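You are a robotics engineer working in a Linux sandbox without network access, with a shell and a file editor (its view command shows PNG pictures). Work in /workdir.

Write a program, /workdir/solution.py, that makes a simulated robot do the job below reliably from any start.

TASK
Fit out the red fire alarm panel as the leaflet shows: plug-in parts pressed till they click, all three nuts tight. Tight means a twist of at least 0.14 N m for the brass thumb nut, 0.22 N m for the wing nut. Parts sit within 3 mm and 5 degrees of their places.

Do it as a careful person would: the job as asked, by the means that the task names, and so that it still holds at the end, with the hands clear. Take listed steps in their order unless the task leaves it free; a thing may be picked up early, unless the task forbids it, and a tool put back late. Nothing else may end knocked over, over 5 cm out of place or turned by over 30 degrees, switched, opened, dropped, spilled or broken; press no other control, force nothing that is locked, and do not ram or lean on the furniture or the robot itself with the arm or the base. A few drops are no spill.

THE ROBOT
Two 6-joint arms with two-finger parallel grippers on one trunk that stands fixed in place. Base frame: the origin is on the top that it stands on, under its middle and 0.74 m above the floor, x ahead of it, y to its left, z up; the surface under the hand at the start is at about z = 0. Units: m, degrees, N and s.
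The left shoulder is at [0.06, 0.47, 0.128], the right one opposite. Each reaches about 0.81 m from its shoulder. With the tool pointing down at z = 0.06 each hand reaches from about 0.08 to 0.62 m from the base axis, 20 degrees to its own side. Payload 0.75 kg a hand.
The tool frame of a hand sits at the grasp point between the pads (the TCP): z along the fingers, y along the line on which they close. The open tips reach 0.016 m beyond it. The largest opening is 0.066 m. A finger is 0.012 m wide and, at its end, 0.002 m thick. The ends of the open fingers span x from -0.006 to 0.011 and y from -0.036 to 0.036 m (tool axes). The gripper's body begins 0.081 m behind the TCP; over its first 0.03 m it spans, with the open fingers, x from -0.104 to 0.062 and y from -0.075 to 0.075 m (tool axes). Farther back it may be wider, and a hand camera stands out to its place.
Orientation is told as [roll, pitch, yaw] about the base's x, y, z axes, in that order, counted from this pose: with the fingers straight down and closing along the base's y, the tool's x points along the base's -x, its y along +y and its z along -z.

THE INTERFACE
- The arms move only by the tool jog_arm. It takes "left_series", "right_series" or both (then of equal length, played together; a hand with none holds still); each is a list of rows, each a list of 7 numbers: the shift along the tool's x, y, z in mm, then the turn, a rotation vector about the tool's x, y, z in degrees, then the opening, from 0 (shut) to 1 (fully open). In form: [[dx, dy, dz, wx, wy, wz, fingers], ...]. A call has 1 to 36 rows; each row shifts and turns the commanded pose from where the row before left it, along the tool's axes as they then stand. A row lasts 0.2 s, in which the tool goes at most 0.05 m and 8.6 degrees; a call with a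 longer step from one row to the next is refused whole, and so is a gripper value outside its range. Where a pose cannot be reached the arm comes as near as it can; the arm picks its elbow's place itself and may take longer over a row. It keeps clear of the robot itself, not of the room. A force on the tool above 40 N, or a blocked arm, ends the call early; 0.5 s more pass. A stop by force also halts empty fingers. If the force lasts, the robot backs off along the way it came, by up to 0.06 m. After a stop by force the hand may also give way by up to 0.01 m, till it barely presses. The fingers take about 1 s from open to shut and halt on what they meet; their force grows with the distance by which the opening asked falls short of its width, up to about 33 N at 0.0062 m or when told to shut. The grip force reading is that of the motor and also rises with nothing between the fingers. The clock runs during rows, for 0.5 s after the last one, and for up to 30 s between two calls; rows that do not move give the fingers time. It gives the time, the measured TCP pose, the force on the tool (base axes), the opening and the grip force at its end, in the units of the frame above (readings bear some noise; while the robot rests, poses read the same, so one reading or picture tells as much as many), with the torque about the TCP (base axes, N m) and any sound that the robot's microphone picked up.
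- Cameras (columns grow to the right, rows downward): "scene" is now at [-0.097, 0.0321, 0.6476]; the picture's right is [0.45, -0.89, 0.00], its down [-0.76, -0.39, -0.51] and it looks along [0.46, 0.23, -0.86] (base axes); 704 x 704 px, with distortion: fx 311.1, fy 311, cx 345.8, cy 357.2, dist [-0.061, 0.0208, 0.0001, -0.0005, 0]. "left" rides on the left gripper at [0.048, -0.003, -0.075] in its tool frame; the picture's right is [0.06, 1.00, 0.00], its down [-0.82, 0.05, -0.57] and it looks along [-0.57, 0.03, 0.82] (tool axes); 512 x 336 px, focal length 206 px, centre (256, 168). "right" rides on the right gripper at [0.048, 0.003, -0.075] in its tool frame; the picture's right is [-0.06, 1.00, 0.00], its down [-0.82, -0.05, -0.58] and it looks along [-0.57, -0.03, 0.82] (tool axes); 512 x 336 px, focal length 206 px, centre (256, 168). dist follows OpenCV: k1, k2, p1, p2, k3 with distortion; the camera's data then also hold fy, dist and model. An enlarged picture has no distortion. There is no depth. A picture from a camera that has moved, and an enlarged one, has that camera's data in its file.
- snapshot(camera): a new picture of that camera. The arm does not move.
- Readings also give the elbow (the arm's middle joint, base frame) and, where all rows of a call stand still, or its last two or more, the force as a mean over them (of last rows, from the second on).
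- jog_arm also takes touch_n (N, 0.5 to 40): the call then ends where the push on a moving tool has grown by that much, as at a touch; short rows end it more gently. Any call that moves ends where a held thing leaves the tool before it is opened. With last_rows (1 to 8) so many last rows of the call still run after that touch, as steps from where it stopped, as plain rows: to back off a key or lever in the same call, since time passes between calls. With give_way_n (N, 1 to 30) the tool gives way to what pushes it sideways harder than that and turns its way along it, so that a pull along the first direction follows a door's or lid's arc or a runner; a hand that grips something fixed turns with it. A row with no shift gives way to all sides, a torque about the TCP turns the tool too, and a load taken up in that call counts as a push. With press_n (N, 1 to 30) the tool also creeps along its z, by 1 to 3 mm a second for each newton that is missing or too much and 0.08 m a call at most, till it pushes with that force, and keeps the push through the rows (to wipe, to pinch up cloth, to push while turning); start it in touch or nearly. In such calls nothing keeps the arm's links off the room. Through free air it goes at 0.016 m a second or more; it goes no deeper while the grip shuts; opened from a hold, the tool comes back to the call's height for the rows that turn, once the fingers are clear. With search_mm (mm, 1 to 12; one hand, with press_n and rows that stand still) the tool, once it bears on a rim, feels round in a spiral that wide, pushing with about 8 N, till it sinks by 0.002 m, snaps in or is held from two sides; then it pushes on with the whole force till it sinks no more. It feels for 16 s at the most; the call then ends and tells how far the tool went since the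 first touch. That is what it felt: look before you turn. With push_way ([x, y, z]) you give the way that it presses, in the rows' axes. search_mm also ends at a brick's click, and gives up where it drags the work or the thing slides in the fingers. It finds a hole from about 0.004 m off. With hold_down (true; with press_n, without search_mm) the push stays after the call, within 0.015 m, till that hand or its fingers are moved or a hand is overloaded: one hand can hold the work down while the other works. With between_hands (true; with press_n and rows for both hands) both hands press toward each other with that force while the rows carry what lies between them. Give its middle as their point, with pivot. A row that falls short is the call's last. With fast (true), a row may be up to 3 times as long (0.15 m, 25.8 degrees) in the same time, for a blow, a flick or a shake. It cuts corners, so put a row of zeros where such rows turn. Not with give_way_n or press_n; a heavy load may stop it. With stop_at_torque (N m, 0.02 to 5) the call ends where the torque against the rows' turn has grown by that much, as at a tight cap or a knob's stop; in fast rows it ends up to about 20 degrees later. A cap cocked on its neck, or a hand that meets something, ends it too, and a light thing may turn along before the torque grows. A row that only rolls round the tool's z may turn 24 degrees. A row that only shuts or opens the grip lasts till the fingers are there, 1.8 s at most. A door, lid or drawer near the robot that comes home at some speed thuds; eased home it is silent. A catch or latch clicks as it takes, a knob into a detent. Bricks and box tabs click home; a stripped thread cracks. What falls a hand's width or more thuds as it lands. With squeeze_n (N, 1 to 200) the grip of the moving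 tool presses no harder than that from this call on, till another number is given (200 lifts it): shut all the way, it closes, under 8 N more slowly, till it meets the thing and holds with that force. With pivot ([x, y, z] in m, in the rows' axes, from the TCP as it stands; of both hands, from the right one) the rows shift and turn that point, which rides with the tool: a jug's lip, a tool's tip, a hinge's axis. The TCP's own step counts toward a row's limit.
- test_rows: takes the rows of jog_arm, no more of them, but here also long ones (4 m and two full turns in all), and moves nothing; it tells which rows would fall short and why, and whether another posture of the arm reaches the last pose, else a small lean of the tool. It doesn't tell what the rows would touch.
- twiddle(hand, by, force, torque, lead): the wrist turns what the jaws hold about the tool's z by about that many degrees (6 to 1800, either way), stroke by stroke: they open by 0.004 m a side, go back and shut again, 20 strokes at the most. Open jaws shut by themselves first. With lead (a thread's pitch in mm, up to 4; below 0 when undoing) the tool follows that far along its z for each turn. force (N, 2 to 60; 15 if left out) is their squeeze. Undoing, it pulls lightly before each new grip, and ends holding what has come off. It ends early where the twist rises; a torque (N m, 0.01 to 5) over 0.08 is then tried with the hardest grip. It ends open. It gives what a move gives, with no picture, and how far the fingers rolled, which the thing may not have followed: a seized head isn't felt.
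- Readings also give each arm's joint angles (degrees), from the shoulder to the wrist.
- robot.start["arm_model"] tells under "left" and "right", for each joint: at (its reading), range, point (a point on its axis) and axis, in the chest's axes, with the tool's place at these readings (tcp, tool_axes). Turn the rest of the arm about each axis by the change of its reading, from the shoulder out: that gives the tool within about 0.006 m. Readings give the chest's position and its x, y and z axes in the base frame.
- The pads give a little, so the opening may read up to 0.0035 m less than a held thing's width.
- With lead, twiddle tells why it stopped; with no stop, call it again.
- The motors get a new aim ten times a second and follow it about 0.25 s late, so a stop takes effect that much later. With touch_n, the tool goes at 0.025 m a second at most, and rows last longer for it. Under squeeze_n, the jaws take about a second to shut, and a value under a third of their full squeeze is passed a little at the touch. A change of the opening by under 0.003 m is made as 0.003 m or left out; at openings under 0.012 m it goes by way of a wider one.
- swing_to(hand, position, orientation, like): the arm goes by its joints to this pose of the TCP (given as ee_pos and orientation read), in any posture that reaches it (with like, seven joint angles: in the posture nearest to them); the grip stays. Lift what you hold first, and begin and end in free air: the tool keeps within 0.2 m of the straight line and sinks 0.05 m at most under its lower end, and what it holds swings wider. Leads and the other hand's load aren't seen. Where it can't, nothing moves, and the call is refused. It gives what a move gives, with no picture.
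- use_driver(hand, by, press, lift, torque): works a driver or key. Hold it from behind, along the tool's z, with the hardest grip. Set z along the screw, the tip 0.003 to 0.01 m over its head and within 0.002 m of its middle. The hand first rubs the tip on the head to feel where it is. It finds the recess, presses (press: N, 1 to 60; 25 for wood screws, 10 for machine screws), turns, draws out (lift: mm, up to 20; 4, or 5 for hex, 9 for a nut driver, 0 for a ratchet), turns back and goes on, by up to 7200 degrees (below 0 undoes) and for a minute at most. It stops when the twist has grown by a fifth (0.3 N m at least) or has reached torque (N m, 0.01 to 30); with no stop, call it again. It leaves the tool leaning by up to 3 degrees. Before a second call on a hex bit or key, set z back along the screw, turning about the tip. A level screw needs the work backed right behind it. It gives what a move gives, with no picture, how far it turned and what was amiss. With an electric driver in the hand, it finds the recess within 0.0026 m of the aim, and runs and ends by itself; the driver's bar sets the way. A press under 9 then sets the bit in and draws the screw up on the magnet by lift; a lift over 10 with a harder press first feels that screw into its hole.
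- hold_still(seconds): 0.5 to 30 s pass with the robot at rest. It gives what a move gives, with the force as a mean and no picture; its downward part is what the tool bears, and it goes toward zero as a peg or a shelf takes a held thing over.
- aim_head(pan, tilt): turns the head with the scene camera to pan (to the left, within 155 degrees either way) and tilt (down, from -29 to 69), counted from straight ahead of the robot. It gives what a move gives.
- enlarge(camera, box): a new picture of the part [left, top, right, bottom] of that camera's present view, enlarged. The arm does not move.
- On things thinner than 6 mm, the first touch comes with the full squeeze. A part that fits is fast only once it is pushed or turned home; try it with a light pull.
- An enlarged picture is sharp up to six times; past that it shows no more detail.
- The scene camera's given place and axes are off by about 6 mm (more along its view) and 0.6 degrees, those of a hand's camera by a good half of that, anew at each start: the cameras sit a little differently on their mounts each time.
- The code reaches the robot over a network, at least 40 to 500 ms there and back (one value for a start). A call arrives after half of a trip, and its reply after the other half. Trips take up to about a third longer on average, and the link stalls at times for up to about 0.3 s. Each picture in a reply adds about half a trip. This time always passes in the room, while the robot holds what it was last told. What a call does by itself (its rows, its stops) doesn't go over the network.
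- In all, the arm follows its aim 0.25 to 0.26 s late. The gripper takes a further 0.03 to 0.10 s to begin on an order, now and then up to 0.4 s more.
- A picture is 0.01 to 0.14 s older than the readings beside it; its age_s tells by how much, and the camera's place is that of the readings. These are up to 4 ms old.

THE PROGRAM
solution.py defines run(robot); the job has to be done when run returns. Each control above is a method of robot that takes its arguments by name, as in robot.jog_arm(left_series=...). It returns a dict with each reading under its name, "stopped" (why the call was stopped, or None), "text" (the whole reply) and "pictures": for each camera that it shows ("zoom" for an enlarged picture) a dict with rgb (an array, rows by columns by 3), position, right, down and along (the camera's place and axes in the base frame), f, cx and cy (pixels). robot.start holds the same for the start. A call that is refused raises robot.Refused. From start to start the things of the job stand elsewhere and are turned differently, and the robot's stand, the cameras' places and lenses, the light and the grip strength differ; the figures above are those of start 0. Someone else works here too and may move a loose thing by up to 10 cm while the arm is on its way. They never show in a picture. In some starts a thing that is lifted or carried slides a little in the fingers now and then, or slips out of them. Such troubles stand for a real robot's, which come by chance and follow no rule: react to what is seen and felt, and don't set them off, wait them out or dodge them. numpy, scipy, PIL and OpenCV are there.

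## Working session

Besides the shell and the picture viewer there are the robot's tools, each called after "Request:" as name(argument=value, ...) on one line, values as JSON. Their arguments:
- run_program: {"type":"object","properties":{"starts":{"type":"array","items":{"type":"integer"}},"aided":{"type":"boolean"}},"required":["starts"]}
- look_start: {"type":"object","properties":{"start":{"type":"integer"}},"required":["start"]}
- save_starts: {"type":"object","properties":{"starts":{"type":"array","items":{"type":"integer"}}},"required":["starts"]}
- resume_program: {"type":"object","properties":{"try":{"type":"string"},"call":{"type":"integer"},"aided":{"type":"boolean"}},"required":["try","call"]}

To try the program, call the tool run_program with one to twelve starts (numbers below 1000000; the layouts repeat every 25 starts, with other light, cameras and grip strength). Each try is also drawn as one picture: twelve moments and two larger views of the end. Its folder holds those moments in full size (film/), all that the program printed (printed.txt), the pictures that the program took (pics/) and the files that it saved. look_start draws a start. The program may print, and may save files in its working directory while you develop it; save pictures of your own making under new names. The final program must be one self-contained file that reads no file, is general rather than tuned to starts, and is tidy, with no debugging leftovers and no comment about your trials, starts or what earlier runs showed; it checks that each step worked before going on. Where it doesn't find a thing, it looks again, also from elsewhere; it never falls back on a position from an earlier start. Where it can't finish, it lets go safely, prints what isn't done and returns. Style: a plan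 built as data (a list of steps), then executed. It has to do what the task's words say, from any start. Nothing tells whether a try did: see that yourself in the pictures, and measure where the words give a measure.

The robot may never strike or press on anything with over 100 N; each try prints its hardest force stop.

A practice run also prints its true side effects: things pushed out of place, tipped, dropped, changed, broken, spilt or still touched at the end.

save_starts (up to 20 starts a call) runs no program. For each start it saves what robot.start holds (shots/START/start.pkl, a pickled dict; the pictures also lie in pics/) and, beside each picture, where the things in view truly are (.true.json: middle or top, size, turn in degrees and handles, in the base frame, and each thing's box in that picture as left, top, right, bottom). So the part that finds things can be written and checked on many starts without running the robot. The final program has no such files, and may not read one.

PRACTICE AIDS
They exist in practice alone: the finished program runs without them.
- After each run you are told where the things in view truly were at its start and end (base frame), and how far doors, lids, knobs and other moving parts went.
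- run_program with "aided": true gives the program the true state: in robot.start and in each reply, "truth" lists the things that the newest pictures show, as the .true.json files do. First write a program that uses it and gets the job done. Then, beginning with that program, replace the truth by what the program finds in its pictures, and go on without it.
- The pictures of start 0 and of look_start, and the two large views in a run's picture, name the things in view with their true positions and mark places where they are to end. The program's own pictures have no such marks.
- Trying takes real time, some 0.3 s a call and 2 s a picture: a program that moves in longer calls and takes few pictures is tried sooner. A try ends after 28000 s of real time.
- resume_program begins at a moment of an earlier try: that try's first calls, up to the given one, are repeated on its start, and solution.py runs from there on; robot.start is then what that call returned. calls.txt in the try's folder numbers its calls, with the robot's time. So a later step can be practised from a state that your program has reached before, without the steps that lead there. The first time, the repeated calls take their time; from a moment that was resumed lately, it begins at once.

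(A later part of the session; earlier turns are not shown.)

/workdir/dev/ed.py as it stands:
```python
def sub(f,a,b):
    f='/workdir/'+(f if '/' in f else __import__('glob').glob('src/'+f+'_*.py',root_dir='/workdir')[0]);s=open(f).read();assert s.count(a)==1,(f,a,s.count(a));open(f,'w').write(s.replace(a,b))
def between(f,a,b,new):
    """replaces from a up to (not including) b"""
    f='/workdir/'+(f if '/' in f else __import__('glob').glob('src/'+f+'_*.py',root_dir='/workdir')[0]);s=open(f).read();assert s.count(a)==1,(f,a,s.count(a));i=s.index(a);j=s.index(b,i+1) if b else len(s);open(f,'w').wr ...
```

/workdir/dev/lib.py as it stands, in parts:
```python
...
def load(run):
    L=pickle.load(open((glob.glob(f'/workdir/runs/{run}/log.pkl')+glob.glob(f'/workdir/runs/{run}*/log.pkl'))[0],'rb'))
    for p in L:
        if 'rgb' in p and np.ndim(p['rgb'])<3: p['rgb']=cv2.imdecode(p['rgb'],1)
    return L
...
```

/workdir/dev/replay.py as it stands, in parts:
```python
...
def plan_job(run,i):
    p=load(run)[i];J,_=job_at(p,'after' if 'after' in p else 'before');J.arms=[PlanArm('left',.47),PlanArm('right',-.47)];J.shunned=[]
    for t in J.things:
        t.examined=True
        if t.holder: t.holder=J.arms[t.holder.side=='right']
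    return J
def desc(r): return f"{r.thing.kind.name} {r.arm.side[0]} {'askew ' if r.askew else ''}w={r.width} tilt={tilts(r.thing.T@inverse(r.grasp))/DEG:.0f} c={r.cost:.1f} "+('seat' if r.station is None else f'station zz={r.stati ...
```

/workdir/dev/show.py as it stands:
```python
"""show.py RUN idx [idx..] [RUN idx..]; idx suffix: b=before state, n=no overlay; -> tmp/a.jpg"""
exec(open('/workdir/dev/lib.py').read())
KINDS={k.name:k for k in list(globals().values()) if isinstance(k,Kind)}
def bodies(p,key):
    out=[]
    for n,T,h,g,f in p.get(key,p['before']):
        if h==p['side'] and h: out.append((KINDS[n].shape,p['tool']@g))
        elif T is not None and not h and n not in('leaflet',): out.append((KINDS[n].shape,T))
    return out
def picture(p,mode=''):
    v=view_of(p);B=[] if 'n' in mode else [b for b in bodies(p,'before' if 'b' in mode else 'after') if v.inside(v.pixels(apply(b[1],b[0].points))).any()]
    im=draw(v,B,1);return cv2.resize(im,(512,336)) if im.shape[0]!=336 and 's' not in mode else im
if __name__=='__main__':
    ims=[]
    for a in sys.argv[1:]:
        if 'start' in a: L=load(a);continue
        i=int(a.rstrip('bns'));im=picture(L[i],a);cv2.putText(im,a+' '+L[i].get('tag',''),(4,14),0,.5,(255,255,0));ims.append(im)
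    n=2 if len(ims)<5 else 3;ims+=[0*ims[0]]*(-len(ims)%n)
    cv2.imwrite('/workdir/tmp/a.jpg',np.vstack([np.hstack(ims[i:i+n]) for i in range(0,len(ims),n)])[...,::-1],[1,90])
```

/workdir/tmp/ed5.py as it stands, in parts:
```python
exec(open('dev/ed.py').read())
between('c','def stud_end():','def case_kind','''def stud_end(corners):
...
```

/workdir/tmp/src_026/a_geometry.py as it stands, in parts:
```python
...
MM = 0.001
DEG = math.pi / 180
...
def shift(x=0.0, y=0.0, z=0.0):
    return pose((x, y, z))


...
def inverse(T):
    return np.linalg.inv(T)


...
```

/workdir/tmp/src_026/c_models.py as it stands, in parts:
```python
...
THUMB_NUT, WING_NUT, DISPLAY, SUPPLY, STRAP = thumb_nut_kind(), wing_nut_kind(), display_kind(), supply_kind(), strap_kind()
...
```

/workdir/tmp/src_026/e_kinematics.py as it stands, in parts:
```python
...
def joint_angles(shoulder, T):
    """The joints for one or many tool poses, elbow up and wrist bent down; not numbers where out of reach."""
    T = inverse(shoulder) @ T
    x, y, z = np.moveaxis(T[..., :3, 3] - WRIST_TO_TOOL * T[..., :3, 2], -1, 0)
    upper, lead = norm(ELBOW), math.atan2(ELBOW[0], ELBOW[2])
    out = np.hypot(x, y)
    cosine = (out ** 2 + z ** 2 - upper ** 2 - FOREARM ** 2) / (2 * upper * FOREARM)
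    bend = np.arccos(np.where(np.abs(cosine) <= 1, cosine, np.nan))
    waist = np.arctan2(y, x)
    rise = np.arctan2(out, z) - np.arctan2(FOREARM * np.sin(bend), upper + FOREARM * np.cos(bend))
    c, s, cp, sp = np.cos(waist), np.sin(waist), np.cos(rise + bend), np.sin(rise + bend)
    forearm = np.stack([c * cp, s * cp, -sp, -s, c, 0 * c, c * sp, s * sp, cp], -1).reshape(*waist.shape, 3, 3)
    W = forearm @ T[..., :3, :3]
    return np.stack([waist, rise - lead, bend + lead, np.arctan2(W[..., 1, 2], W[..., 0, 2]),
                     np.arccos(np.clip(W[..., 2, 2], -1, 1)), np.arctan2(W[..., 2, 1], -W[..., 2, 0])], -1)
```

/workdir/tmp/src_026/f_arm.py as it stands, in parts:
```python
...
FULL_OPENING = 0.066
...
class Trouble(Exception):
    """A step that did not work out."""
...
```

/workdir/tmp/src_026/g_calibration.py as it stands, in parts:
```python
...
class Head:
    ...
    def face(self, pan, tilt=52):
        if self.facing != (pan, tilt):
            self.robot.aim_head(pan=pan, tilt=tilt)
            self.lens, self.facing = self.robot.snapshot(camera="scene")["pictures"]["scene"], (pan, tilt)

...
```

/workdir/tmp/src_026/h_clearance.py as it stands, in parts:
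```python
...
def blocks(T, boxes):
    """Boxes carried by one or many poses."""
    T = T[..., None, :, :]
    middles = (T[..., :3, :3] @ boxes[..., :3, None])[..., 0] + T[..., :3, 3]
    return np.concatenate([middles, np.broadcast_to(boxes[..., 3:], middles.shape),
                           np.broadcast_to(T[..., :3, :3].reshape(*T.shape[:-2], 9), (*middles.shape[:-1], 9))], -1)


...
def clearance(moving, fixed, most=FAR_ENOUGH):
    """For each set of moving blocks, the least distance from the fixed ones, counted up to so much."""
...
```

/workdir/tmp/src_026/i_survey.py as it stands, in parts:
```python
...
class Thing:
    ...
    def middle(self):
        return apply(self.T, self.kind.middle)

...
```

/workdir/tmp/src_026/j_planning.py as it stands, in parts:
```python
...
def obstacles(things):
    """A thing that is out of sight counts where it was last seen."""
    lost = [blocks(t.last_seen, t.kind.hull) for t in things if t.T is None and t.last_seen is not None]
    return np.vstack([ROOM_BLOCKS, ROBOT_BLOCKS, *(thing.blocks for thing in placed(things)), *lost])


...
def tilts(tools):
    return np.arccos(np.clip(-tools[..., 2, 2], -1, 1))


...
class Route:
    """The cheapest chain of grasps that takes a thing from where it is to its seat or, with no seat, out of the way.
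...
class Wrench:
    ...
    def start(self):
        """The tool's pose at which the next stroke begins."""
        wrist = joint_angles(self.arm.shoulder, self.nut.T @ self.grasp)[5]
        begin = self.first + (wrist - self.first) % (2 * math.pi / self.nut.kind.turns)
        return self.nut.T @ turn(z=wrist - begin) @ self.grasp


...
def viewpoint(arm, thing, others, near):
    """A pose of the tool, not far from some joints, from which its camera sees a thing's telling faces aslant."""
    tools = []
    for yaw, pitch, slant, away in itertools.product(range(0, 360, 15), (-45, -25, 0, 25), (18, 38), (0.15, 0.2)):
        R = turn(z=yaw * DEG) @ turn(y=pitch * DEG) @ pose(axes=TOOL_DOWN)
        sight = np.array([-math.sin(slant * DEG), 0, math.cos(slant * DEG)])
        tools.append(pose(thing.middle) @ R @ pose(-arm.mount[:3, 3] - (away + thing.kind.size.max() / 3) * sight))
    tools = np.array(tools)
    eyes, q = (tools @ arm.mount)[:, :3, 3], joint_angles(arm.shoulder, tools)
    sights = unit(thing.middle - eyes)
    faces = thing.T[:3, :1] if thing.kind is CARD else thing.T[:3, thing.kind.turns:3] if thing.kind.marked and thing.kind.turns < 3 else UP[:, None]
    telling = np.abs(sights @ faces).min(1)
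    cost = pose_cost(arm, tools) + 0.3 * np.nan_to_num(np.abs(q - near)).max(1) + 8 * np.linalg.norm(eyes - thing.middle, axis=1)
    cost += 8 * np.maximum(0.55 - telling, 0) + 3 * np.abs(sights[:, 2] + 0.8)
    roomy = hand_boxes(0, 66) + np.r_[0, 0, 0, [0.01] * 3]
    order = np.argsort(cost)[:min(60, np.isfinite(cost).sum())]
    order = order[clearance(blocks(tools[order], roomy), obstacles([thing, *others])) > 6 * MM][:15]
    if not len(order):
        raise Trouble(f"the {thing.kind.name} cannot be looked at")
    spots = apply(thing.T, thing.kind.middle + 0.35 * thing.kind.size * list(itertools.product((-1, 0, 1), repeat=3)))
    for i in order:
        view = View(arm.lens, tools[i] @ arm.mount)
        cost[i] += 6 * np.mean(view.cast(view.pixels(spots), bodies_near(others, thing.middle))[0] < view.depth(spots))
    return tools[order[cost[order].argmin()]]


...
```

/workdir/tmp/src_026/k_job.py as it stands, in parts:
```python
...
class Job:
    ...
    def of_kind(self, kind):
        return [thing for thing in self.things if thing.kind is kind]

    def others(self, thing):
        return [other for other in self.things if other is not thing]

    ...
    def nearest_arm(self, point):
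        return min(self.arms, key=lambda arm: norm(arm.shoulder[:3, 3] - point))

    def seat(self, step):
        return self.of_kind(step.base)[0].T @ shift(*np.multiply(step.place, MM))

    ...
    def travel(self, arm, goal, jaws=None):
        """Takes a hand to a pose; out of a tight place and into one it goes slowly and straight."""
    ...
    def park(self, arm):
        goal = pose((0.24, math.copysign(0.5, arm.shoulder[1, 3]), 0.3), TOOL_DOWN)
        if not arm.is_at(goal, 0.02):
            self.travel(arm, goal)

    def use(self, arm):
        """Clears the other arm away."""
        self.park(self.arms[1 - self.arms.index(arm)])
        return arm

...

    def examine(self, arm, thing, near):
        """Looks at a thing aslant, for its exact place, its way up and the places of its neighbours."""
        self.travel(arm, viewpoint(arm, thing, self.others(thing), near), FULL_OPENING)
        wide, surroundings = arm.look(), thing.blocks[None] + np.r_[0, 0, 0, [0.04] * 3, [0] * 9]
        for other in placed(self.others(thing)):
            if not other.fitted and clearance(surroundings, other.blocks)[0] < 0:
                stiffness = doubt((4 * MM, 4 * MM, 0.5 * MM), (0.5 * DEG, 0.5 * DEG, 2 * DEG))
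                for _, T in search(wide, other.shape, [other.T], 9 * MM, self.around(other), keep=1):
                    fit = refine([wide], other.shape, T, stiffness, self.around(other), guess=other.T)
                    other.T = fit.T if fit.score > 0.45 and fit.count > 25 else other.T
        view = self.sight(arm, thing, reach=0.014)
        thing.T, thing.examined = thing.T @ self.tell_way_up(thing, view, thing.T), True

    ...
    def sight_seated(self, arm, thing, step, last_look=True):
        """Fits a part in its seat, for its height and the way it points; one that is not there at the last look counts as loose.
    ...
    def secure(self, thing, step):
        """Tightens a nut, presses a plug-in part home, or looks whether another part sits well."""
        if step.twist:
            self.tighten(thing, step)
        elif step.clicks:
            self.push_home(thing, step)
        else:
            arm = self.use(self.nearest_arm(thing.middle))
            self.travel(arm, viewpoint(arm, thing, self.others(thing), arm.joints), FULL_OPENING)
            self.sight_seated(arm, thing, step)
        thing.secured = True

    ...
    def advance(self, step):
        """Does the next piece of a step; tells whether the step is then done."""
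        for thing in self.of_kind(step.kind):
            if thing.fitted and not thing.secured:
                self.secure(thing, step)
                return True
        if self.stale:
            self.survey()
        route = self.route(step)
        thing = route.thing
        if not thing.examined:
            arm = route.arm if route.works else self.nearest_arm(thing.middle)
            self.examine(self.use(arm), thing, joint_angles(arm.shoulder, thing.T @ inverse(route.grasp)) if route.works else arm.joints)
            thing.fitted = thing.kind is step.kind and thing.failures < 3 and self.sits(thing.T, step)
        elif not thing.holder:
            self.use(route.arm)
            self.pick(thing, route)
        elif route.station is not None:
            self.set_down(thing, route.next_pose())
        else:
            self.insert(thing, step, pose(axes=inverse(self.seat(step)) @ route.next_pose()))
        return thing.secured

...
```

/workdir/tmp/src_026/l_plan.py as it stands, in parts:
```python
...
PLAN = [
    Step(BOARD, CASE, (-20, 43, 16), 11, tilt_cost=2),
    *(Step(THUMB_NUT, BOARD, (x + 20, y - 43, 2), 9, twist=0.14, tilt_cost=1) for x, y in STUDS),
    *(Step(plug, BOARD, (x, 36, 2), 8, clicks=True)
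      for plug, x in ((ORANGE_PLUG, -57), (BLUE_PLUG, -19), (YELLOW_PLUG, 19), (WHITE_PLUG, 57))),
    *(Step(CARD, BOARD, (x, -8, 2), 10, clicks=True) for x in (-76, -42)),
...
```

Request:
save_starts(starts=[500,501,502,503,504,505,506,507,508,509,510,511,512,513,514,515,516,517,518,519])

```text
shots/500: start.pkl, pics/000_scene.true.json, pics/000_right.true.json, pics/000_left.true.json
shots/501: start.pkl, pics/000_scene.true.json, pics/000_right.true.json, pics/000_left.true.json
shots/502: start.pkl, pics/000_scene.true.json, pics/000_right.true.json, pics/000_left.true.json
shots/503: start.pkl, pics/000_scene.true.json, pics/000_right.true.json, pics/000_left.true.json
shots/504: start.pkl, pics/000_scene.true.json, pics/000_right.true.json, pics/000_left.true.json
shots/505: start.pkl, pics/000_scene.true.json, pics/000_right.true.json, pics/000_left.true.json
shots/506: start.pkl, pics/000_scene.true.json, pics/000_right.true.json, pics/000_left.true.json
shots/507: start.pkl, pics/000_scene.true.json, pics/000_right.true.json, pics/000_left.true.json
shots/508: start.pkl, pics/000_scene.true.json, pics/000_right.true.json, pics/000_left.true.json
shots/509: start.pkl, pics/000_scene.true.json, pics/000_right.true.json, pics/000_left.true.json
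shots/510: start.pkl, pics/000_scene.true.json, pics/000_right.true.json, pics/000_left.true.json
shots/511: start.pkl, pics/000_scene.true.json, pics/000_right.true.json, pics/000_left.true.json
shots/512: start.pkl, pics/000_scene.true.json, pics/000_right.true.json, pics/000_left.true.json
shots/513: start.pkl, pics/000_scene.true.json, pics/000_right.true.json, pics/000_left.true.json
shots/514: start.pkl, pics/000_scene.true.json, pics/000_right.true.json, pics/000_left.true.json
shots/515: start.pkl, pics/000_scene.true.json, pics/000_right.true.json, pics/000_left.true.json
shots/516: start.pkl, pics/000_scene.true.json, pics/000_right.true.json, pics/000_left.true.json
shots/517: start.pkl, pics/000_scene.true.json, pics/000_right.true.json, pics/000_left.true.json
shots/518: start.pkl, pics/000_scene.true.json, pics/000_right.true.json, pics/000_left.true.json
shots/519: start.pkl, pics/000_scene.true.json, pics/000_right.true.json, pics/000_left.true.json
```

```bash
cd /workdir; python3 - <<'E'
import pickle,glob
for f in sorted(glob.glob('shots/5??/start.pkl'),key=lambda s:int(s.split('/')[1])):
    s=pickle.load(open(f,'rb'))
    print(f.split('/')[1],s['left_joint angles'],s['left_ee_pos'],'|',s['right_joint angles'],s['right_ee_pos'])
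s=pickle.load(open('shots/87/start.pkl','rb'))
print({k:v for k,v in s.items() if k not in('pictures','text')})
E
cat runs/026_start87/printed.txt | head; head -30 runs/026_start87/trace.txt
```

```text
500 [15.4, -4.8, 0.0, 84.5, -0.1, 100.8, 15.3] [0.3759, 0.3831, 0.2856] | [0.0, -3.9, 0.0, 99.1, 0.0, 85.5, 0.1] [0.3954, -0.4696, 0.2046]
501 [53.1, 23.7, 0.0, 56.0, 0.1, 101.1, 53.0] [0.3407, 0.096, 0.233] | [40.4, 6.9, 0.0, 80.1, 0.0, 93.7, 40.3] [0.3583, -0.2152, 0.2347]
502 [51.1, 12.7, 0.0, 72.4, 0.0, 95.7, 51.0] [0.324, 0.1433, 0.2336] | [51.1, 12.7, 0.0, 72.3, 0.0, 95.6, 50.8] [0.3246, -0.1428, 0.2342]
503 [51.8, 18.8, 0.0, 56.0, 0.0, 106.0, 51.7] [0.3323, 0.1247, 0.2716] | [51.3, 14.0, 0.0, 70.4, 0.1, 96.2, 51.0] [0.3266, -0.1368, 0.234]
504 [63.6, 44.1, 0.0, 19.8, 0.2, 116.6, 63.5] [0.29, 0.0046, 0.2349] | [25.3, -13.8, 0.0, 82.6, 0.1, 111.7, 25.3] [0.2991, -0.3565, 0.3424]
505 [62.5, 32.0, 0.0, 42.2, 0.0, 106.7, 62.3] [0.2883, 0.0308, 0.2327] | [49.1, -0.5, 0.0, 79.7, 0.0, 101.4, 49.1] [0.2891, -0.2056, 0.2851]
506 [54.3, 31.5, 0.0, 43.0, 0.0, 106.2, 54.2] [0.348, 0.0686, 0.2327] | [25.4, -5.1, 0.0, 86.8, 0.0, 98.8, 25.3] [0.3563, -0.3294, 0.2755]
507 [28.1, -10.9, 0.0, 85.0, 0.1, 106.4, 28.2] [0.3143, 0.3334, 0.3163] | [0.0, -3.9, 0.0, 99.0, -0.1, 85.5, -0.3] [0.3959, -0.4702, 0.2046]
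508 [51.0, 12.5, 0.0, 72.4, 0.0, 95.9, 50.9] [0.3239, 0.1442, 0.2354] | [50.5, 9.0, 0.0, 77.2, -0.1, 94.5, 50.4] [0.3163, -0.1597, 0.2354]
509 [6.4, -16.4, 0.0, 94.2, 0.0, 102.7, 6.4] [0.3222, 0.4407, 0.2966] | [0.1, -3.9, 0.0, 99.1, -0.1, 85.5, 0.1] [0.3958, -0.47, 0.2045]
510 [62.6, 33.0, 0.0, 40.5, 0.0, 107.3, 62.4] [0.2891, 0.0279, 0.2331] | [37.2, -6.0, 0.0, 83.2, 0.0, 103.5, 37.1] [0.3136, -0.2773, 0.2995]
511 [0.2, -3.1, 0.0, 83.1, -0.1, 100.5, 0.1] [0.3967, 0.4697, 0.2834] | [22.4, -9.8, 0.0, 89.6, -0.1, 100.6, 22.2] [0.3387, -0.3553, 0.2869]
512 [37.2, -5.4, 0.0, 79.9, 0.1, 106.1, 37.2] [0.3134, 0.2773, 0.3128] | [62.6, 32.0, 0.0, 42.3, 0.0, 106.5, 62.4] [0.2883, -0.0304, 0.2324]
513 [63.5, 41.2, 0.0, 25.7, 0.0, 113.9, 63.3] [0.29, 0.0084, 0.2324] | [28.3, -10.4, 0.0, 100.2, 0.0, 90.8, 28.2] [0.3264, -0.3267, 0.2353]
514 [50.4, 8.9, 0.0, 77.3, 0.0, 94.5, 50.3] [0.3165, 0.1601, 0.2351] | [51.1, 13.7, 0.0, 65.1, 0.0, 102.0, 50.9] [0.3239, -0.1432, 0.2644]
515 [60.8, 22.0, 0.0, 49.9, 0.0, 108.9, 60.7] [0.2798, 0.0776, 0.2777] | [50.1, 7.4, 0.0, 71.6, -0.1, 101.6, 50.0] [0.3106, -0.1713, 0.2754]
516 [52.0, 18.1, 0.0, 64.5, 0.0, 98.2, 51.9] [0.3336, 0.1197, 0.2336] | [50.7, 9.9, 0.0, 76.2, 0.0, 94.7, 50.6] [0.3181, -0.1554, 0.2341]
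517 [0.2, -3.9, 0.0, 99.1, -0.1, 85.4, -0.2] [0.3957, 0.4697, 0.205] | [36.5, -8.2, 0.0, 78.8, 0.0, 110.0, 36.4] [0.2989, -0.2935, 0.3334]
518 [0.1, -3.9, 0.0, 99.1, -0.1, 85.3, 0.1] [0.3959, 0.47, 0.2045] | [36.3, -10.4, 0.0, 82.1, 0.0, 108.9, 36.1] [0.2917, -0.3, 0.3288]
519 [22.5, -12.7, 0.0, 91.8, 0.0, 101.2, 22.3] [0.3239, 0.3608, 0.2906] | [0.1, -3.9, 0.0, 99.1, -0.1, 85.5, 0.1] [0.3957, -0.4697, 0.2049]
{'stopped': None, 'clock': 0.0, 'left_ee_pos': [0.3455, 0.2763, 0.2346], 'left_orientation': [0.3, 0.5, 0.0], 'left_force': [-0.9, -0.2, 1.8], 'left_ft_torque': [-0.02, 0.0, 0.0], 'left_opening': 0.0659, 'left_gripper_force': 0.0, 'left_joint angles': [34.1, -2.4, 0.0, 91.5, 0.0, 91.4, 34.0], 'left_elbow': [0.0989, 0.4439, 0.43], 'right_ee_pos': [0.2887, -0.0293, 0.2705], 'right_orientation': [-0.8, 0.4, 0.1], 'right_force': [0.1, -0.7, 0.7], 'right_ft_torque': [0.05, -0.02, -0.02], 'right_opening': 0.0659, 'right_gripper_force': 0.1, 'right_joint angles': [62.6, 42.4, 0.0, 15.3, 0.0, 123.2, 62.4], 'right_elbow': [0.1732, -0.2519, 0.3101], 'chest position': [0.0001, -0.0001, 0.128], 'chest axes': [[1.0, 0.0, 0.0], [0.0, 1.0, 0.0], [0.0, 0.0, 1.0]], 'head pan, tilt': [29.4, 58.5], 'arm_model': {'left': {'at': [34.14, -2.35, 0.0, 91.53, 0.04, 91.45, 34.05], 'range': [[-175.0, 175.0], [-104.0, 70.0], [0.0, 0.0], [2.0, 178.0], [-175.0, 175.0], [-105.0, 126.0], [-175.0, 175.0]], 'point': [[0.06, 0.47, -0.048], [0.06, 0.47, 0.0], [0.06, 0.47, 0.0], [0.0991, 0.4435, 0.3022], [0.2646, 0.3313, 0.3051], [0.3473, 0.2752, 0.3065], [0.3463, 0.2757, 0.2018]], 'axis': [[0.0, 0.0, -1.0], [0.5612, 0.8277, 0.0], [0.0, 0.0, 0.0], [0.5612, 0.8277, 0.0], [-0.8276, 0.5611, -0.0143], [0.5612, 0.8277, -0.0008], [0.0095, -0.0055, 0.9999]], 'slides': [False, False, False, False, False, False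, False], 'tcp': [0.3455, 0.2763, 0.1068], 'tool_axes': [[-1.0, 0.0008, 0.0088], [0.0008, 1.0, 0.0055], [-0.0087, 0.0055, -0.9999]]}, 'right': {'at': [62.58, 42.36, 0.0, 15.33, -0.01, 123.19, 62.43], 'range': [[-175.0, 175.0], [-104.0, 70.0], [0.0, 0.0], [2.0, 178.0], [-175.0, 175.0], [-105.0, 126.0], [-175.0, 175.0]], 'point': [[0.06, -0.47, -0.048], [0.06, -0.47, 0.0], [0.06, -0.47, 0.0], [0.1734, -0.2515, 0.1816], [0.2512, -0.1015, 0.2885], [0.2901, -0.0265, 0.342], [0.2894, -0.0279, 0.2372]], 'axis': [[0.0, 0.0, 1.0], [-0.8876, 0.4605, 0.0], [0.0, 0.0, 0.0], [-0.8876, 0.4605, 0.0], [0.3892, 0.7502, 0.5346], [-0.8876, 0.4606, -0.0001], [-0.0069, -0.0136, -0.9999]], 'slides': [False, False, False, False, False, False, False], 'tcp': [0.2888, -0.0292, 0.1423], 'tool_axes': [[-1.0, -0.0016, 0.0062], [-0.0017, 0.9999, -0.0136], [-0.0061, -0.0136, -0.9999]]}}}
numpy/linalg/_linalg.py:2431: RuntimeWarning: invalid value encountered in det
  r = _umath_linalg.det(a, signature=signature)
Mishap: SVD did not converge.
Mishap: SVD did not converge.
Mishap: SVD did not converge.
Mishap: SVD did not converge.
Mishap: SVD did not converge.
Mishap: SVD did not converge.
Mishap: SVD did not converge.
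Mishap: SVD did not converge.
 * survey
   1s swing moved [0. 0. 0.] bias was [0. 0. 0. 0. 0. 0.] 
   4s l n=8 d=[-104.5  223.8   64.7] err=[ 1.   0.1 -0.7 -0.   0.   0.1] F=[9.3 0.2 7.1]   
   5s swing moved [-0.1  0.1 -0.1] bias was [ 0.  -0.1 -0.   0.   0.1  0.1] 
TROUBLE unexpected Traceback (most recent call last):
  File "solution.py", line 2700, in persist
    if work():
       ~~~~^^
  File "solution.py", line 2195, in prepare
    calibration = self.find_case()
  File "solution.py", line 2184, in find_case
    views = self.survey(SCENERY[:3]).views
            ~~~~~~~~~~~^^^^^^^^^^^^^
  File "solution.py", line 2771, in g
    r=f(*a,**k)
  File "solution.py", line 2771, in g
    r=f(*a,**k)
  File "solution.py", line 2138, in survey
    self.park(arm)
    ~~~~~~~~~^^^^^
  File "solution.py", line 2771, in g
    r=f(*a,**k)
  File "solution.py", line 2126, in park
    self.travel(arm, goal)
    ~~~~~~~~~~~^^^^^^^^^^^
  File "solution.py", line 2113, in travel
    arm.go(travel_path(arm, q := joint_angles(arm.shoulder, above), own, fixed))
    ~~~~~~^^^^^^^^^^^^^^^^^^^^^^^^^^^^^^^^^^^^^^^^^^^^^^^^^^^^^^^^^^^^^^^^^^^^^^
  File "solution.py", line 1062, in go
    if not self.follow(path, **options):
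```

```bash
cd /workdir; python3 - <<'E'
exec(open('dev/ed.py').read())
sub('e',"    bend = np.arccos(np.where(np.abs(cosine) <= 1, cosine, np.nan))\n","    bend = np.arccos(np.where(np.abs(cosine) < 1.02, np.clip(cosine, -0.998, 0.998), np.nan))\n")
E
grep -v "swing\| n=" runs/026_start91/trace.txt | sed -n '/STEP 1/,/STEP 3/p' | cut -c1-170 | head -60
cat > tmp/t65.py <<'E'
exec(open('/workdir/dev/replay.py').read())
J=plan_job('026_start91',71)
for t in J.of_kind(THUMB_NUT): print(t.middle*1000,t.fitted)
t=min(J.of_kind(THUMB_NUT),key=lambda t:t.middle[0])
L=load('026_start91')
for arm in J.arms:
    p=next(p for p in L if p['side']==arm.side);arm.mount=inverse(p['tool'])@p['T'];arm.lens=dict(f=206,cx=256,cy=168,rgb=np.zeros((336,512,3),'u1'))
    try: T=viewpoint(arm,t,J.others(t),arm.joints);print(arm.side,T[:3,3],tilts(T)/DEG)
    except Trouble as e: print(arm.side,e)
for step in PLAN[1:3]:
    r=Route(J.arms,J.things,t,shift(z=4*MM)@J.seat(step),1);print(desc(r))
E
python3 tmp/t65.py
```

```text
STEP 1 thumb nut 0.0189s
 route thumb nut l seat  cost 1.3 w=20 cpu 32
 * examine
TROUBLE the thumb nut is not where it was #61 [0.05, 0.04, 0.04, 0.05]
 * recover
 * survey
 survey #71 missing []
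 route thumb nut l seat  cost 2.4 w=20 cpu 41
 * examine
TROUBLE the thumb nut cannot be looked at #71 [0.0, 0.0, 0.0, 0.0]
 * recover
 route thumb nut l seat  cost 2.4 w=20 cpu 43
 * examine
TROUBLE the thumb nut cannot be looked at #71 [0.0, 0.0, 0.0, 0.0]
 * recover
 route thumb nut l seat  cost 2.4 w=20 cpu 45
 * examine
TROUBLE the thumb nut cannot be looked at #71 [0.0, 0.0, 0.0, 0.0]
 * recover
 route thumb nut l seat  cost 2.4 w=20 cpu 46
 * examine
TROUBLE the thumb nut cannot be looked at #71 [0.0, 0.0, 0.0, 0.0]
 * recover
 route thumb nut l seat  cost 2.4 w=20 cpu 47
 * examine
TROUBLE the thumb nut cannot be looked at #71 [0.0, 0.0, 0.0, 0.0]
 * recover
 route thumb nut l seat  cost 2.4 w=20 cpu 49
 * examine
TROUBLE the thumb nut cannot be looked at #71 [0.0, 0.0, 0.0, 0.0]
 * recover
 route thumb nut l seat  cost 2.4 w=20 cpu 51
 * examine
TROUBLE the thumb nut cannot be looked at #71 [0.0, 0.0, 0.0, 0.0]
 * recover
FAILED 1
STEP 2 thumb nut 0.0207s
 route thumb nut r seat  cost 2.3 w=20 cpu 51
 * examine
  sight #73 [0.52, 0.52, 0.54, 0.55, 0.55, 0.55, 0.55, 0.55, 0.55, 0.46, 0.45, 0.45, 0.5, 0.5, 0.49, 0.54] [ 0.6  0.9  0.   0.8 -1.2 -0.6] at [ 62.8 -68.4   7. ] low 0.0
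 route thumb nut r seat  cost 2.1 w=20 cpu 52
 * pick
  sight #74 [0.5, 0.5, 0.5, 0.5] [-0.1  0.   0.  -0.  -0.   0. ] at [ 62.7 -68.4   7. ] low 0.0
  sight #75 [0.5, 0.5, 0.5, 0.5] [-0. -0.  0.  0.  0.  0.] at [ 62.7 -68.4   7.1] low 0.0
   grip 0 -> 18.2 33.1 moved [ 0.1  0.5 -0.4  0.1  0.3 -0.2] 
  held #76 [0.59] [-0.1  0.  -0.4  0.1  0.2  0. ] o=18.1
 route thumb nut r seat  cost 1.0 w=20 cpu 53
 * insert
  held #77 [0.66] [-0.   0.  -0.2  0.  -0.   0. ] o=18.1
  panel #77 [(0.73, 291), (0.63, 148)] [-0.1  1.1 -0.   0.  -0.1 -0.1]
  held #78 [0.67] [-0.  -0.  -0.   0.  -0.1  0. ] o=18.1
  panel #78 [(0.75, 490), (0.6, 227)] [ 0.   0.  -0.1  0.  -0.1 -0. ]
  held #79 [0.66] [-0.2  0.   0.2 -0.2 -0.  -0.1] o=17.6
  entered h 5.1 tilt 30
  let go [ 0.6 -1.   0.  -0.1  0.1  0.3]
   grip 27 -> 27.6 0.0 moved [-0.  -0.   0.1  0.   0.   0. ] 
 * tighten
  seated #80 [0.69] [ 0.  -0.   5.7] -2.2 lean [0.2]
   roll 2.1 q6=-159.1 tw=0.04 lag=0.3 o=27.0 d=[-0.5 -1.3 -0.5] 
   grip 0 -> 18.2 33.5 moved [ 0.9  1.  -1.7  0.3  0.1  0.1] 
[ 62.191 -69.347   7.001] False
[ 179.504 -354.812    6.986] False
left the thumb nut cannot be looked at
right the thumb nut cannot be looked at
thumb nut l w=20 tilt=31 c=2.4 seat
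thumb nut r w=20 tilt=31 c=2.3 seat
```

```bash
cd /workdir; python3 - <<'E'
exec(open('dev/ed.py').read())
sub('j','''    """A pose of the tool, not far from some joints, from which its camera sees a thing's telling faces aslant."""''','''    """A pose of the tool, not far from some joints, from which its camera sees a thing's telling faces aslant, or None."""''')
sub('j','''    order = np.argsort(cost)[:min(60, np.isfinite(cost).sum())]
    order = order[clearance(blocks(tools[order], roomy), obstacles([thing, *others])) > 6 * MM][:15]
    if not len(order):
        raise Trouble(f"the {thing.kind.name} cannot be looked at")
''','''    order = np.argsort(cost)[:np.isfinite(cost).sum()]
    order = order[clearance(blocks(tools[order], roomy), obstacles([thing, *others])) > 6 * MM][:15]
''')
sub('j','''    return tools[order[cost[order].argmin()]]
''','''    return tools[order[cost[order].argmin()]] if len(order) else None
''')
sub('k','''    def examine(self, arm, thing, near):
        """Looks at a thing aslant, for its exact place, its way up and the places of its neighbours."""
        self.travel(arm, viewpoint(arm, thing, self.others(thing), near), FULL_OPENING)
        wide, surroundings''','''    def face(self, arm, thing, near):
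        """Takes a hand, this one if it can, to where it sees a thing well; gives that hand's arm."""
        for arm, near in ((arm, near), (other := self.other_arm(arm), other.joints)):
            if (goal := viewpoint(arm, thing, self.others(thing), near)) is not None:
                self.travel(self.use(arm), goal, FULL_OPENING)
                return arm
        raise Trouble(f"the {thing.kind.name} cannot be looked at")

    def examine(self, arm, thing, near):
        """Looks at a thing aslant, for its exact place, its way up and the places of its neighbours."""
        arm = self.face(arm, thing, near)
        wide, surroundings''')
sub('k','''        self.park(self.arms[1 - self.arms.index(arm)])
''','''        self.park(self.other_arm(arm))
''')
sub('k','''    def seat(self, step):''','''    def other_arm(self, arm):
        return self.arms[1 - self.arms.index(arm)]

    def seat(self, step):''')
sub('k','''            arm = self.use(self.nearest_arm(thing.middle))
            self.travel(arm, viewpoint(arm, thing, self.others(thing), arm.joints), FULL_OPENING)
            self.sight_seated(arm, thing, step)
''','''            arm = self.nearest_arm(thing.middle)
            self.sight_seated(self.face(arm, thing, arm.joints), thing, step)
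''')
sub('k','''            self.examine(self.use(arm), thing, joint''','''            self.examine(arm, thing, joint''')
E
cat src/h_clearance.py | sed -n 1,64p; python3 tmp/t65.py
```

```text
# ---------------------------------------------------------------------------
# Clearance. A block is a row of numbers: middle, half size, and a 3 x 3 matrix of axes.
# ---------------------------------------------------------------------------

FAR_ENOUGH = 12 * MM
PAD_MIDDLE, TIP = 4.3 * MM, 16 * MM


def blocks(T, boxes):
    """Boxes carried by one or many poses."""
    T = T[..., None, :, :]
    middles = (T[..., :3, :3] @ boxes[..., :3, None])[..., 0] + T[..., :3, 3]
    return np.concatenate([middles, np.broadcast_to(boxes[..., 3:], middles.shape),
                           np.broadcast_to(T[..., :3, :3].reshape(*T.shape[:-2], 9), (*middles.shape[:-1], 9))], -1)


@functools.lru_cache(maxsize=None)
def hand_boxes(narrow, wide):
    """The room that the hand needs while its fingers move between two openings, given in millimetres."""
    rows = [(-40, 40, -80, 80, -78, -115), (28, 70, -18, 18, -64, -104), (-120, -36, -28, 28, -100, -169),
            (-45, 45, -50, 50, -112, -245)]
    for side in (-1, 1):
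        for near, far in itertools.pairwise((0, 3, 8, 15, 25, 37, 50)):
            rows.append((-0.6 - 0.346 * far, 9.6 + 0.198 * far, side * (narrow / 2 + 0.095 * near),
                         side * (wide / 2 + 1.9 + 0.44 * far), 16 - near, 16 - far))
        rows.append((-26, 33, side * (narrow / 2 + 4), side * (wide / 2 + 32), -34, -81))
    return spans(rows)


def extents(group):
    return (np.abs(group[..., 6:].reshape(*group.shape[:-1], 3, 3)) @ group[..., 3:6, None])[..., 0]


def gaps(a, b):
    """The distance between the blocks of each pair, or somewhat less; below nothing where they overlap."""
    axes = a[:, 6:].reshape(-1, 3, 3).transpose(0, 2, 1)
    R, t = axes @ b[:, 6:].reshape(-1, 3, 3), axes @ (b[:, :3] - a[:, :3])[..., None]
    size, ha, hb = np.abs(R), a[:, 3:6, None], b[:, None, 3:6]
    i, j = [1, 2, 0], [2, 0, 1]
    of_a = np.abs(t) - ha - (size * hb).sum(2, keepdims=True)
    of_b = np.abs((t * R).sum(1, keepdims=True)) - hb - (size * ha).sum(1, keepdims=True)
    of_both = (np.abs(t[:, j] * R[:, i] - t[:, i] * R[:, j]) - ha[:, i] * size[:, j] - ha[:, j] * size[:, i]
               - hb[..., i] * size[..., j] - hb[..., j] * size[..., i])
    of_both = np.where(size < 0.999, of_both / np.sqrt(np.maximum(1 - R ** 2, 1e-3)), -1.0)
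    return np.maximum.reduce([g.max((1, 2)) for g in (of_a, of_b, of_both)])


def clearance(moving, fixed, most=FAR_ENOUGH):
    """For each set of moving blocks, the least distance from the fixed ones, counted up to so much."""
    least = np.full(len(moving), most)
    reach, size = extents(moving) + most, extents(fixed)
    low, high = moving[..., :3] - reach, moving[..., :3] + reach
    for block, below, above in zip(fixed, fixed[:, :3] - size, fixed[:, :3] + size):
        if len(moving) and (low.min((0, 1)) < above).all() and (high.max((0, 1)) > below).all():
            which, piece = np.nonzero(((low < above) & (high > below)).all(2))
            np.minimum.at(least, which, gaps(moving[which, piece], np.broadcast_to(block, (len(which), len(block)))))
    return least


def corners_of(group):
    signs = np.array(list(itertools.product((-1, 1), repeat=3)))
    return group[:, None, :3] + (signs * group[:, None, 3:6]) @ group[:, 6:].reshape(-1, 3, 3).transpose(0, 2, 1)


[ 62.191 -69.347   7.001] False
[ 179.504 -354.812    6.986] False
left [ 0.099 -0.067  0.124] 25.000000000000004
right [ 0.093 -0.08   0.075] 25.000000000000004
thumb nut l w=20 tilt=31 c=2.4 seat
thumb nut r w=20 tilt=31 c=2.3 seat
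```

```bash
cd /workdir; grep -v "swing\| n=" runs/026_start93/trace.txt | grep -n "STEP\|TROUBLE\|FAILED\|survey\|seek\|route display\|route battery" | cut -c1-150 | sed -n '1,6p;/STEP 14/,$p' | head -90; python3 tmp/t64.py -v battery 026_start93;python3 tmp/t64.py -v display 026_start93
```

```text
1: * survey
3: survey #9 missing ['circuit board', 'mat', 'board rest', 'strap', 'battery', 'battery']
30: * survey
31: survey #39 missing []
32:STEP 0 circuit board 0.0131s
54:STEP 1 thumb nut 0.0211s
643:STEP 14 display 0.02100s
644: route display r station  cost 18.3 w=48 cpu 216
647: route display r station  cost 22.9 w=14 cpu 221
651: route display r station  cost 22.8 w=14 cpu 225
654:TROUBLE the display is not where it was #247 [0.23, 0.12, 0.13, 0.3]
656: route display r station  cost 22.8 w=14 cpu 229
659: route display r station  cost 19.2 w=64 cpu 232
661:TROUBLE the display is not where it was #250 [0.1, 0.2, 0.13, 0.19]
663: route display r station  cost 19.1 w=64 cpu 234
666: route display r station  cost 18.7 w=64 cpu 236
669: route display r station  cost 20.8 w=64 cpu 238
671:TROUBLE the display is not where it was #255 [0.25, 0.13, 0.16, 0.43]
673: * survey
674: survey #265 missing []
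675: route display r station  cost 18.4 w=48 cpu 258
677:TROUBLE the display is not where it was #267 [0.43, 0.36, 0.26, 0.31]
679: * survey
680: survey #277 missing []
681: route display r station  cost 18.4 w=48 cpu 278
684: route display r station  cost 20.0 w=64 cpu 280
687: route display r station  cost 18.7 w=64 cpu 283
689:TROUBLE the display is not where it was #282 [0.5, 0.47, 0.47, 0.48]
691: * survey
692: survey #292 missing ['display']
693: * seek
694: route display r station  cost 19.5 w=48 cpu 318
696:TROUBLE the display is not where it was #297 [0.36, 0.44, 0.42, 0.29]
698: * survey
699: survey #307 missing []
700: route display l station  cost 21.2 w=48 cpu 339
703: route display l station  cost 6.7 w=48 cpu 343
706: route display l station  cost 10.9 w=48 cpu 348
709: route display l station  cost 11.0 w=48 cpu 354
712: route display l station  cost 25.4 w=14 cpu 360
715: route display l station  cost 25.3 w=14 cpu 365
718: route display l station  cost 25.1 w=14 cpu 369
722: route display l station  cost 25.0 w=14 cpu 376
725: route display l station  cost 25.2 w=14 cpu 381
731:TROUBLE the fingers missed the display #321 [0.43, 0.45, 0.11]
733: route display l station  cost 25.4 w=14 cpu 384
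736: route display l station  cost 31.6 w=64 cpu 388
738:TROUBLE the display is not where it was #324 [0.39, 0.4, 0.3, 0.35]
740:FAILED 14
741:STEP 15 power supply 0.02555s
774:STEP 16 battery 0.02648s
775: route battery l seat  cost 0.7 w=25 cpu 396
778: route battery l seat  cost 0.5 w=25 cpu 397
784: route battery l seat  cost 0.0 w=25 cpu 397
796:STEP 17 battery 0.02722s
797: route battery r station  cost 19.8 w=62 cpu 400
799:TROUBLE the battery is not where it was #348 [0.27, 0.3, 0.26, 0.33]
801: * survey
802: survey #358 missing []
803: route battery l seat  cost 1.0 w=25 cpu 406
806: route battery l seat  cost 0.8 w=25 cpu 407
812: route battery l seat  cost 0.2 w=25 cpu 407
824:STEP 18 strap 0.02824s
857:STEP 19 wing nut 0.02936s
    [616. 416.] False 0.81 (array([594., 405.,  30.]), array([ 0., -0.,  1.]), 174)
    [ 428. -251.] False 0.3 (array([ 436., -262.,   36.]), array([-0.,  0.,  1.]), 144)
    [ 438. -319.] False 0.21 (array([ 419., -306.,   37.]), array([-0., -0.,  1.]), 144)
    [123. 293.] False 0.22 (array([122., 311.,  35.]), array([-0., -0.,  1.]), 154)
    [ 326. -364.] False 0.19 (array([ 287., -329.,   36.]), array([0., 0., 1.]), 168)
    [ 275. -367.] False 0.26 (array([ 246., -319.,   36.]), array([-0., -0.,  1.]), 174)
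    [ 426. -248.] True 0.25 (array([ 434., -215.,   34.]), array([-0.3,  0.2,  0.9]), 129)
    [123. 293.] True 0.33 (array([116., 307.,  16.]), array([-0.3,  0.9, -0.2]), 139)
    [ 438. -322.] True 0.55 (array([ 464., -341.,   26.]), array([ 0.3,  0.9, -0.1]), 136)
026_start93 22s ['battery 0.55 off 640 at [464, -341]', 'orange plug 0.83 off 70 at [383, -299]'] weak ['display 0.34']
    [385. 308.] False 0.21 (array([375., 271.,  12.]), array([0. , 0.1, 1. ]), 315)
    [ 541. -455.] False 0.18 (array([ 545., -473.,   11.]), array([0., 0., 1.]), 352)
    [ 345. -448.] False 0.18 (array([ 365., -433.,   11.]), array([-0. , -0.1,  1. ]), 418)
    [ 87. 296.] False 0.17 (array([106., 317.,  10.]), array([-0.1,  0.1,  1. ]), 351)
    [183.  50.] False 0.15 (array([211.,  49.,  11.]), array([ 0.1, -0.1,  1. ]), 381)
    [385. 308.] True 0.24 (array([380., 311.,  32.]), array([-0.,  1., -0.]), 231)
    [ 87. 296.] True 0.27 (array([ 63., 278.,  24.]), array([-1. , -0.1, -0.1]), 238)
    [ 513. -574.] True 0.17 (array([ 466., -557.,   31.]), array([-0.1, -1. , -0.2]), 235)
    [ 230. -211.] True 0.34 (array([ 260., -233.,    2.]), array([-0. , -0.1, -1. ]), 166)
    [ 266. -197.] True 0.24 (array([ 274., -175.,   24.]), array([ 1. ,  0.1, -0. ]), 304)
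    [ 232. -328.] True 0.33 (array([ 272., -320.,    5.]), array([-0.1,  0.2, -1. ]), 148)
    [ 235. -386.] True 0.28 (array([ 258., -377.,   11.]), array([-0., -0., -1.]), 154)
    [ 230. -286.] True 0.25 (array([ 253., -298.,   11.]), array([ 0.2,  0. , -1. ]), 155)
    [ 85. 347.] True 0.32 (array([ 71., 375.,  23.]), array([0.3, 0.9, 0.3]), 162)
026_start93 23s ['battery 0.55 off 640 at [464, -341]', 'orange plug 0.83 off 70 at [383, -299]'] weak ['display 0.34']
```

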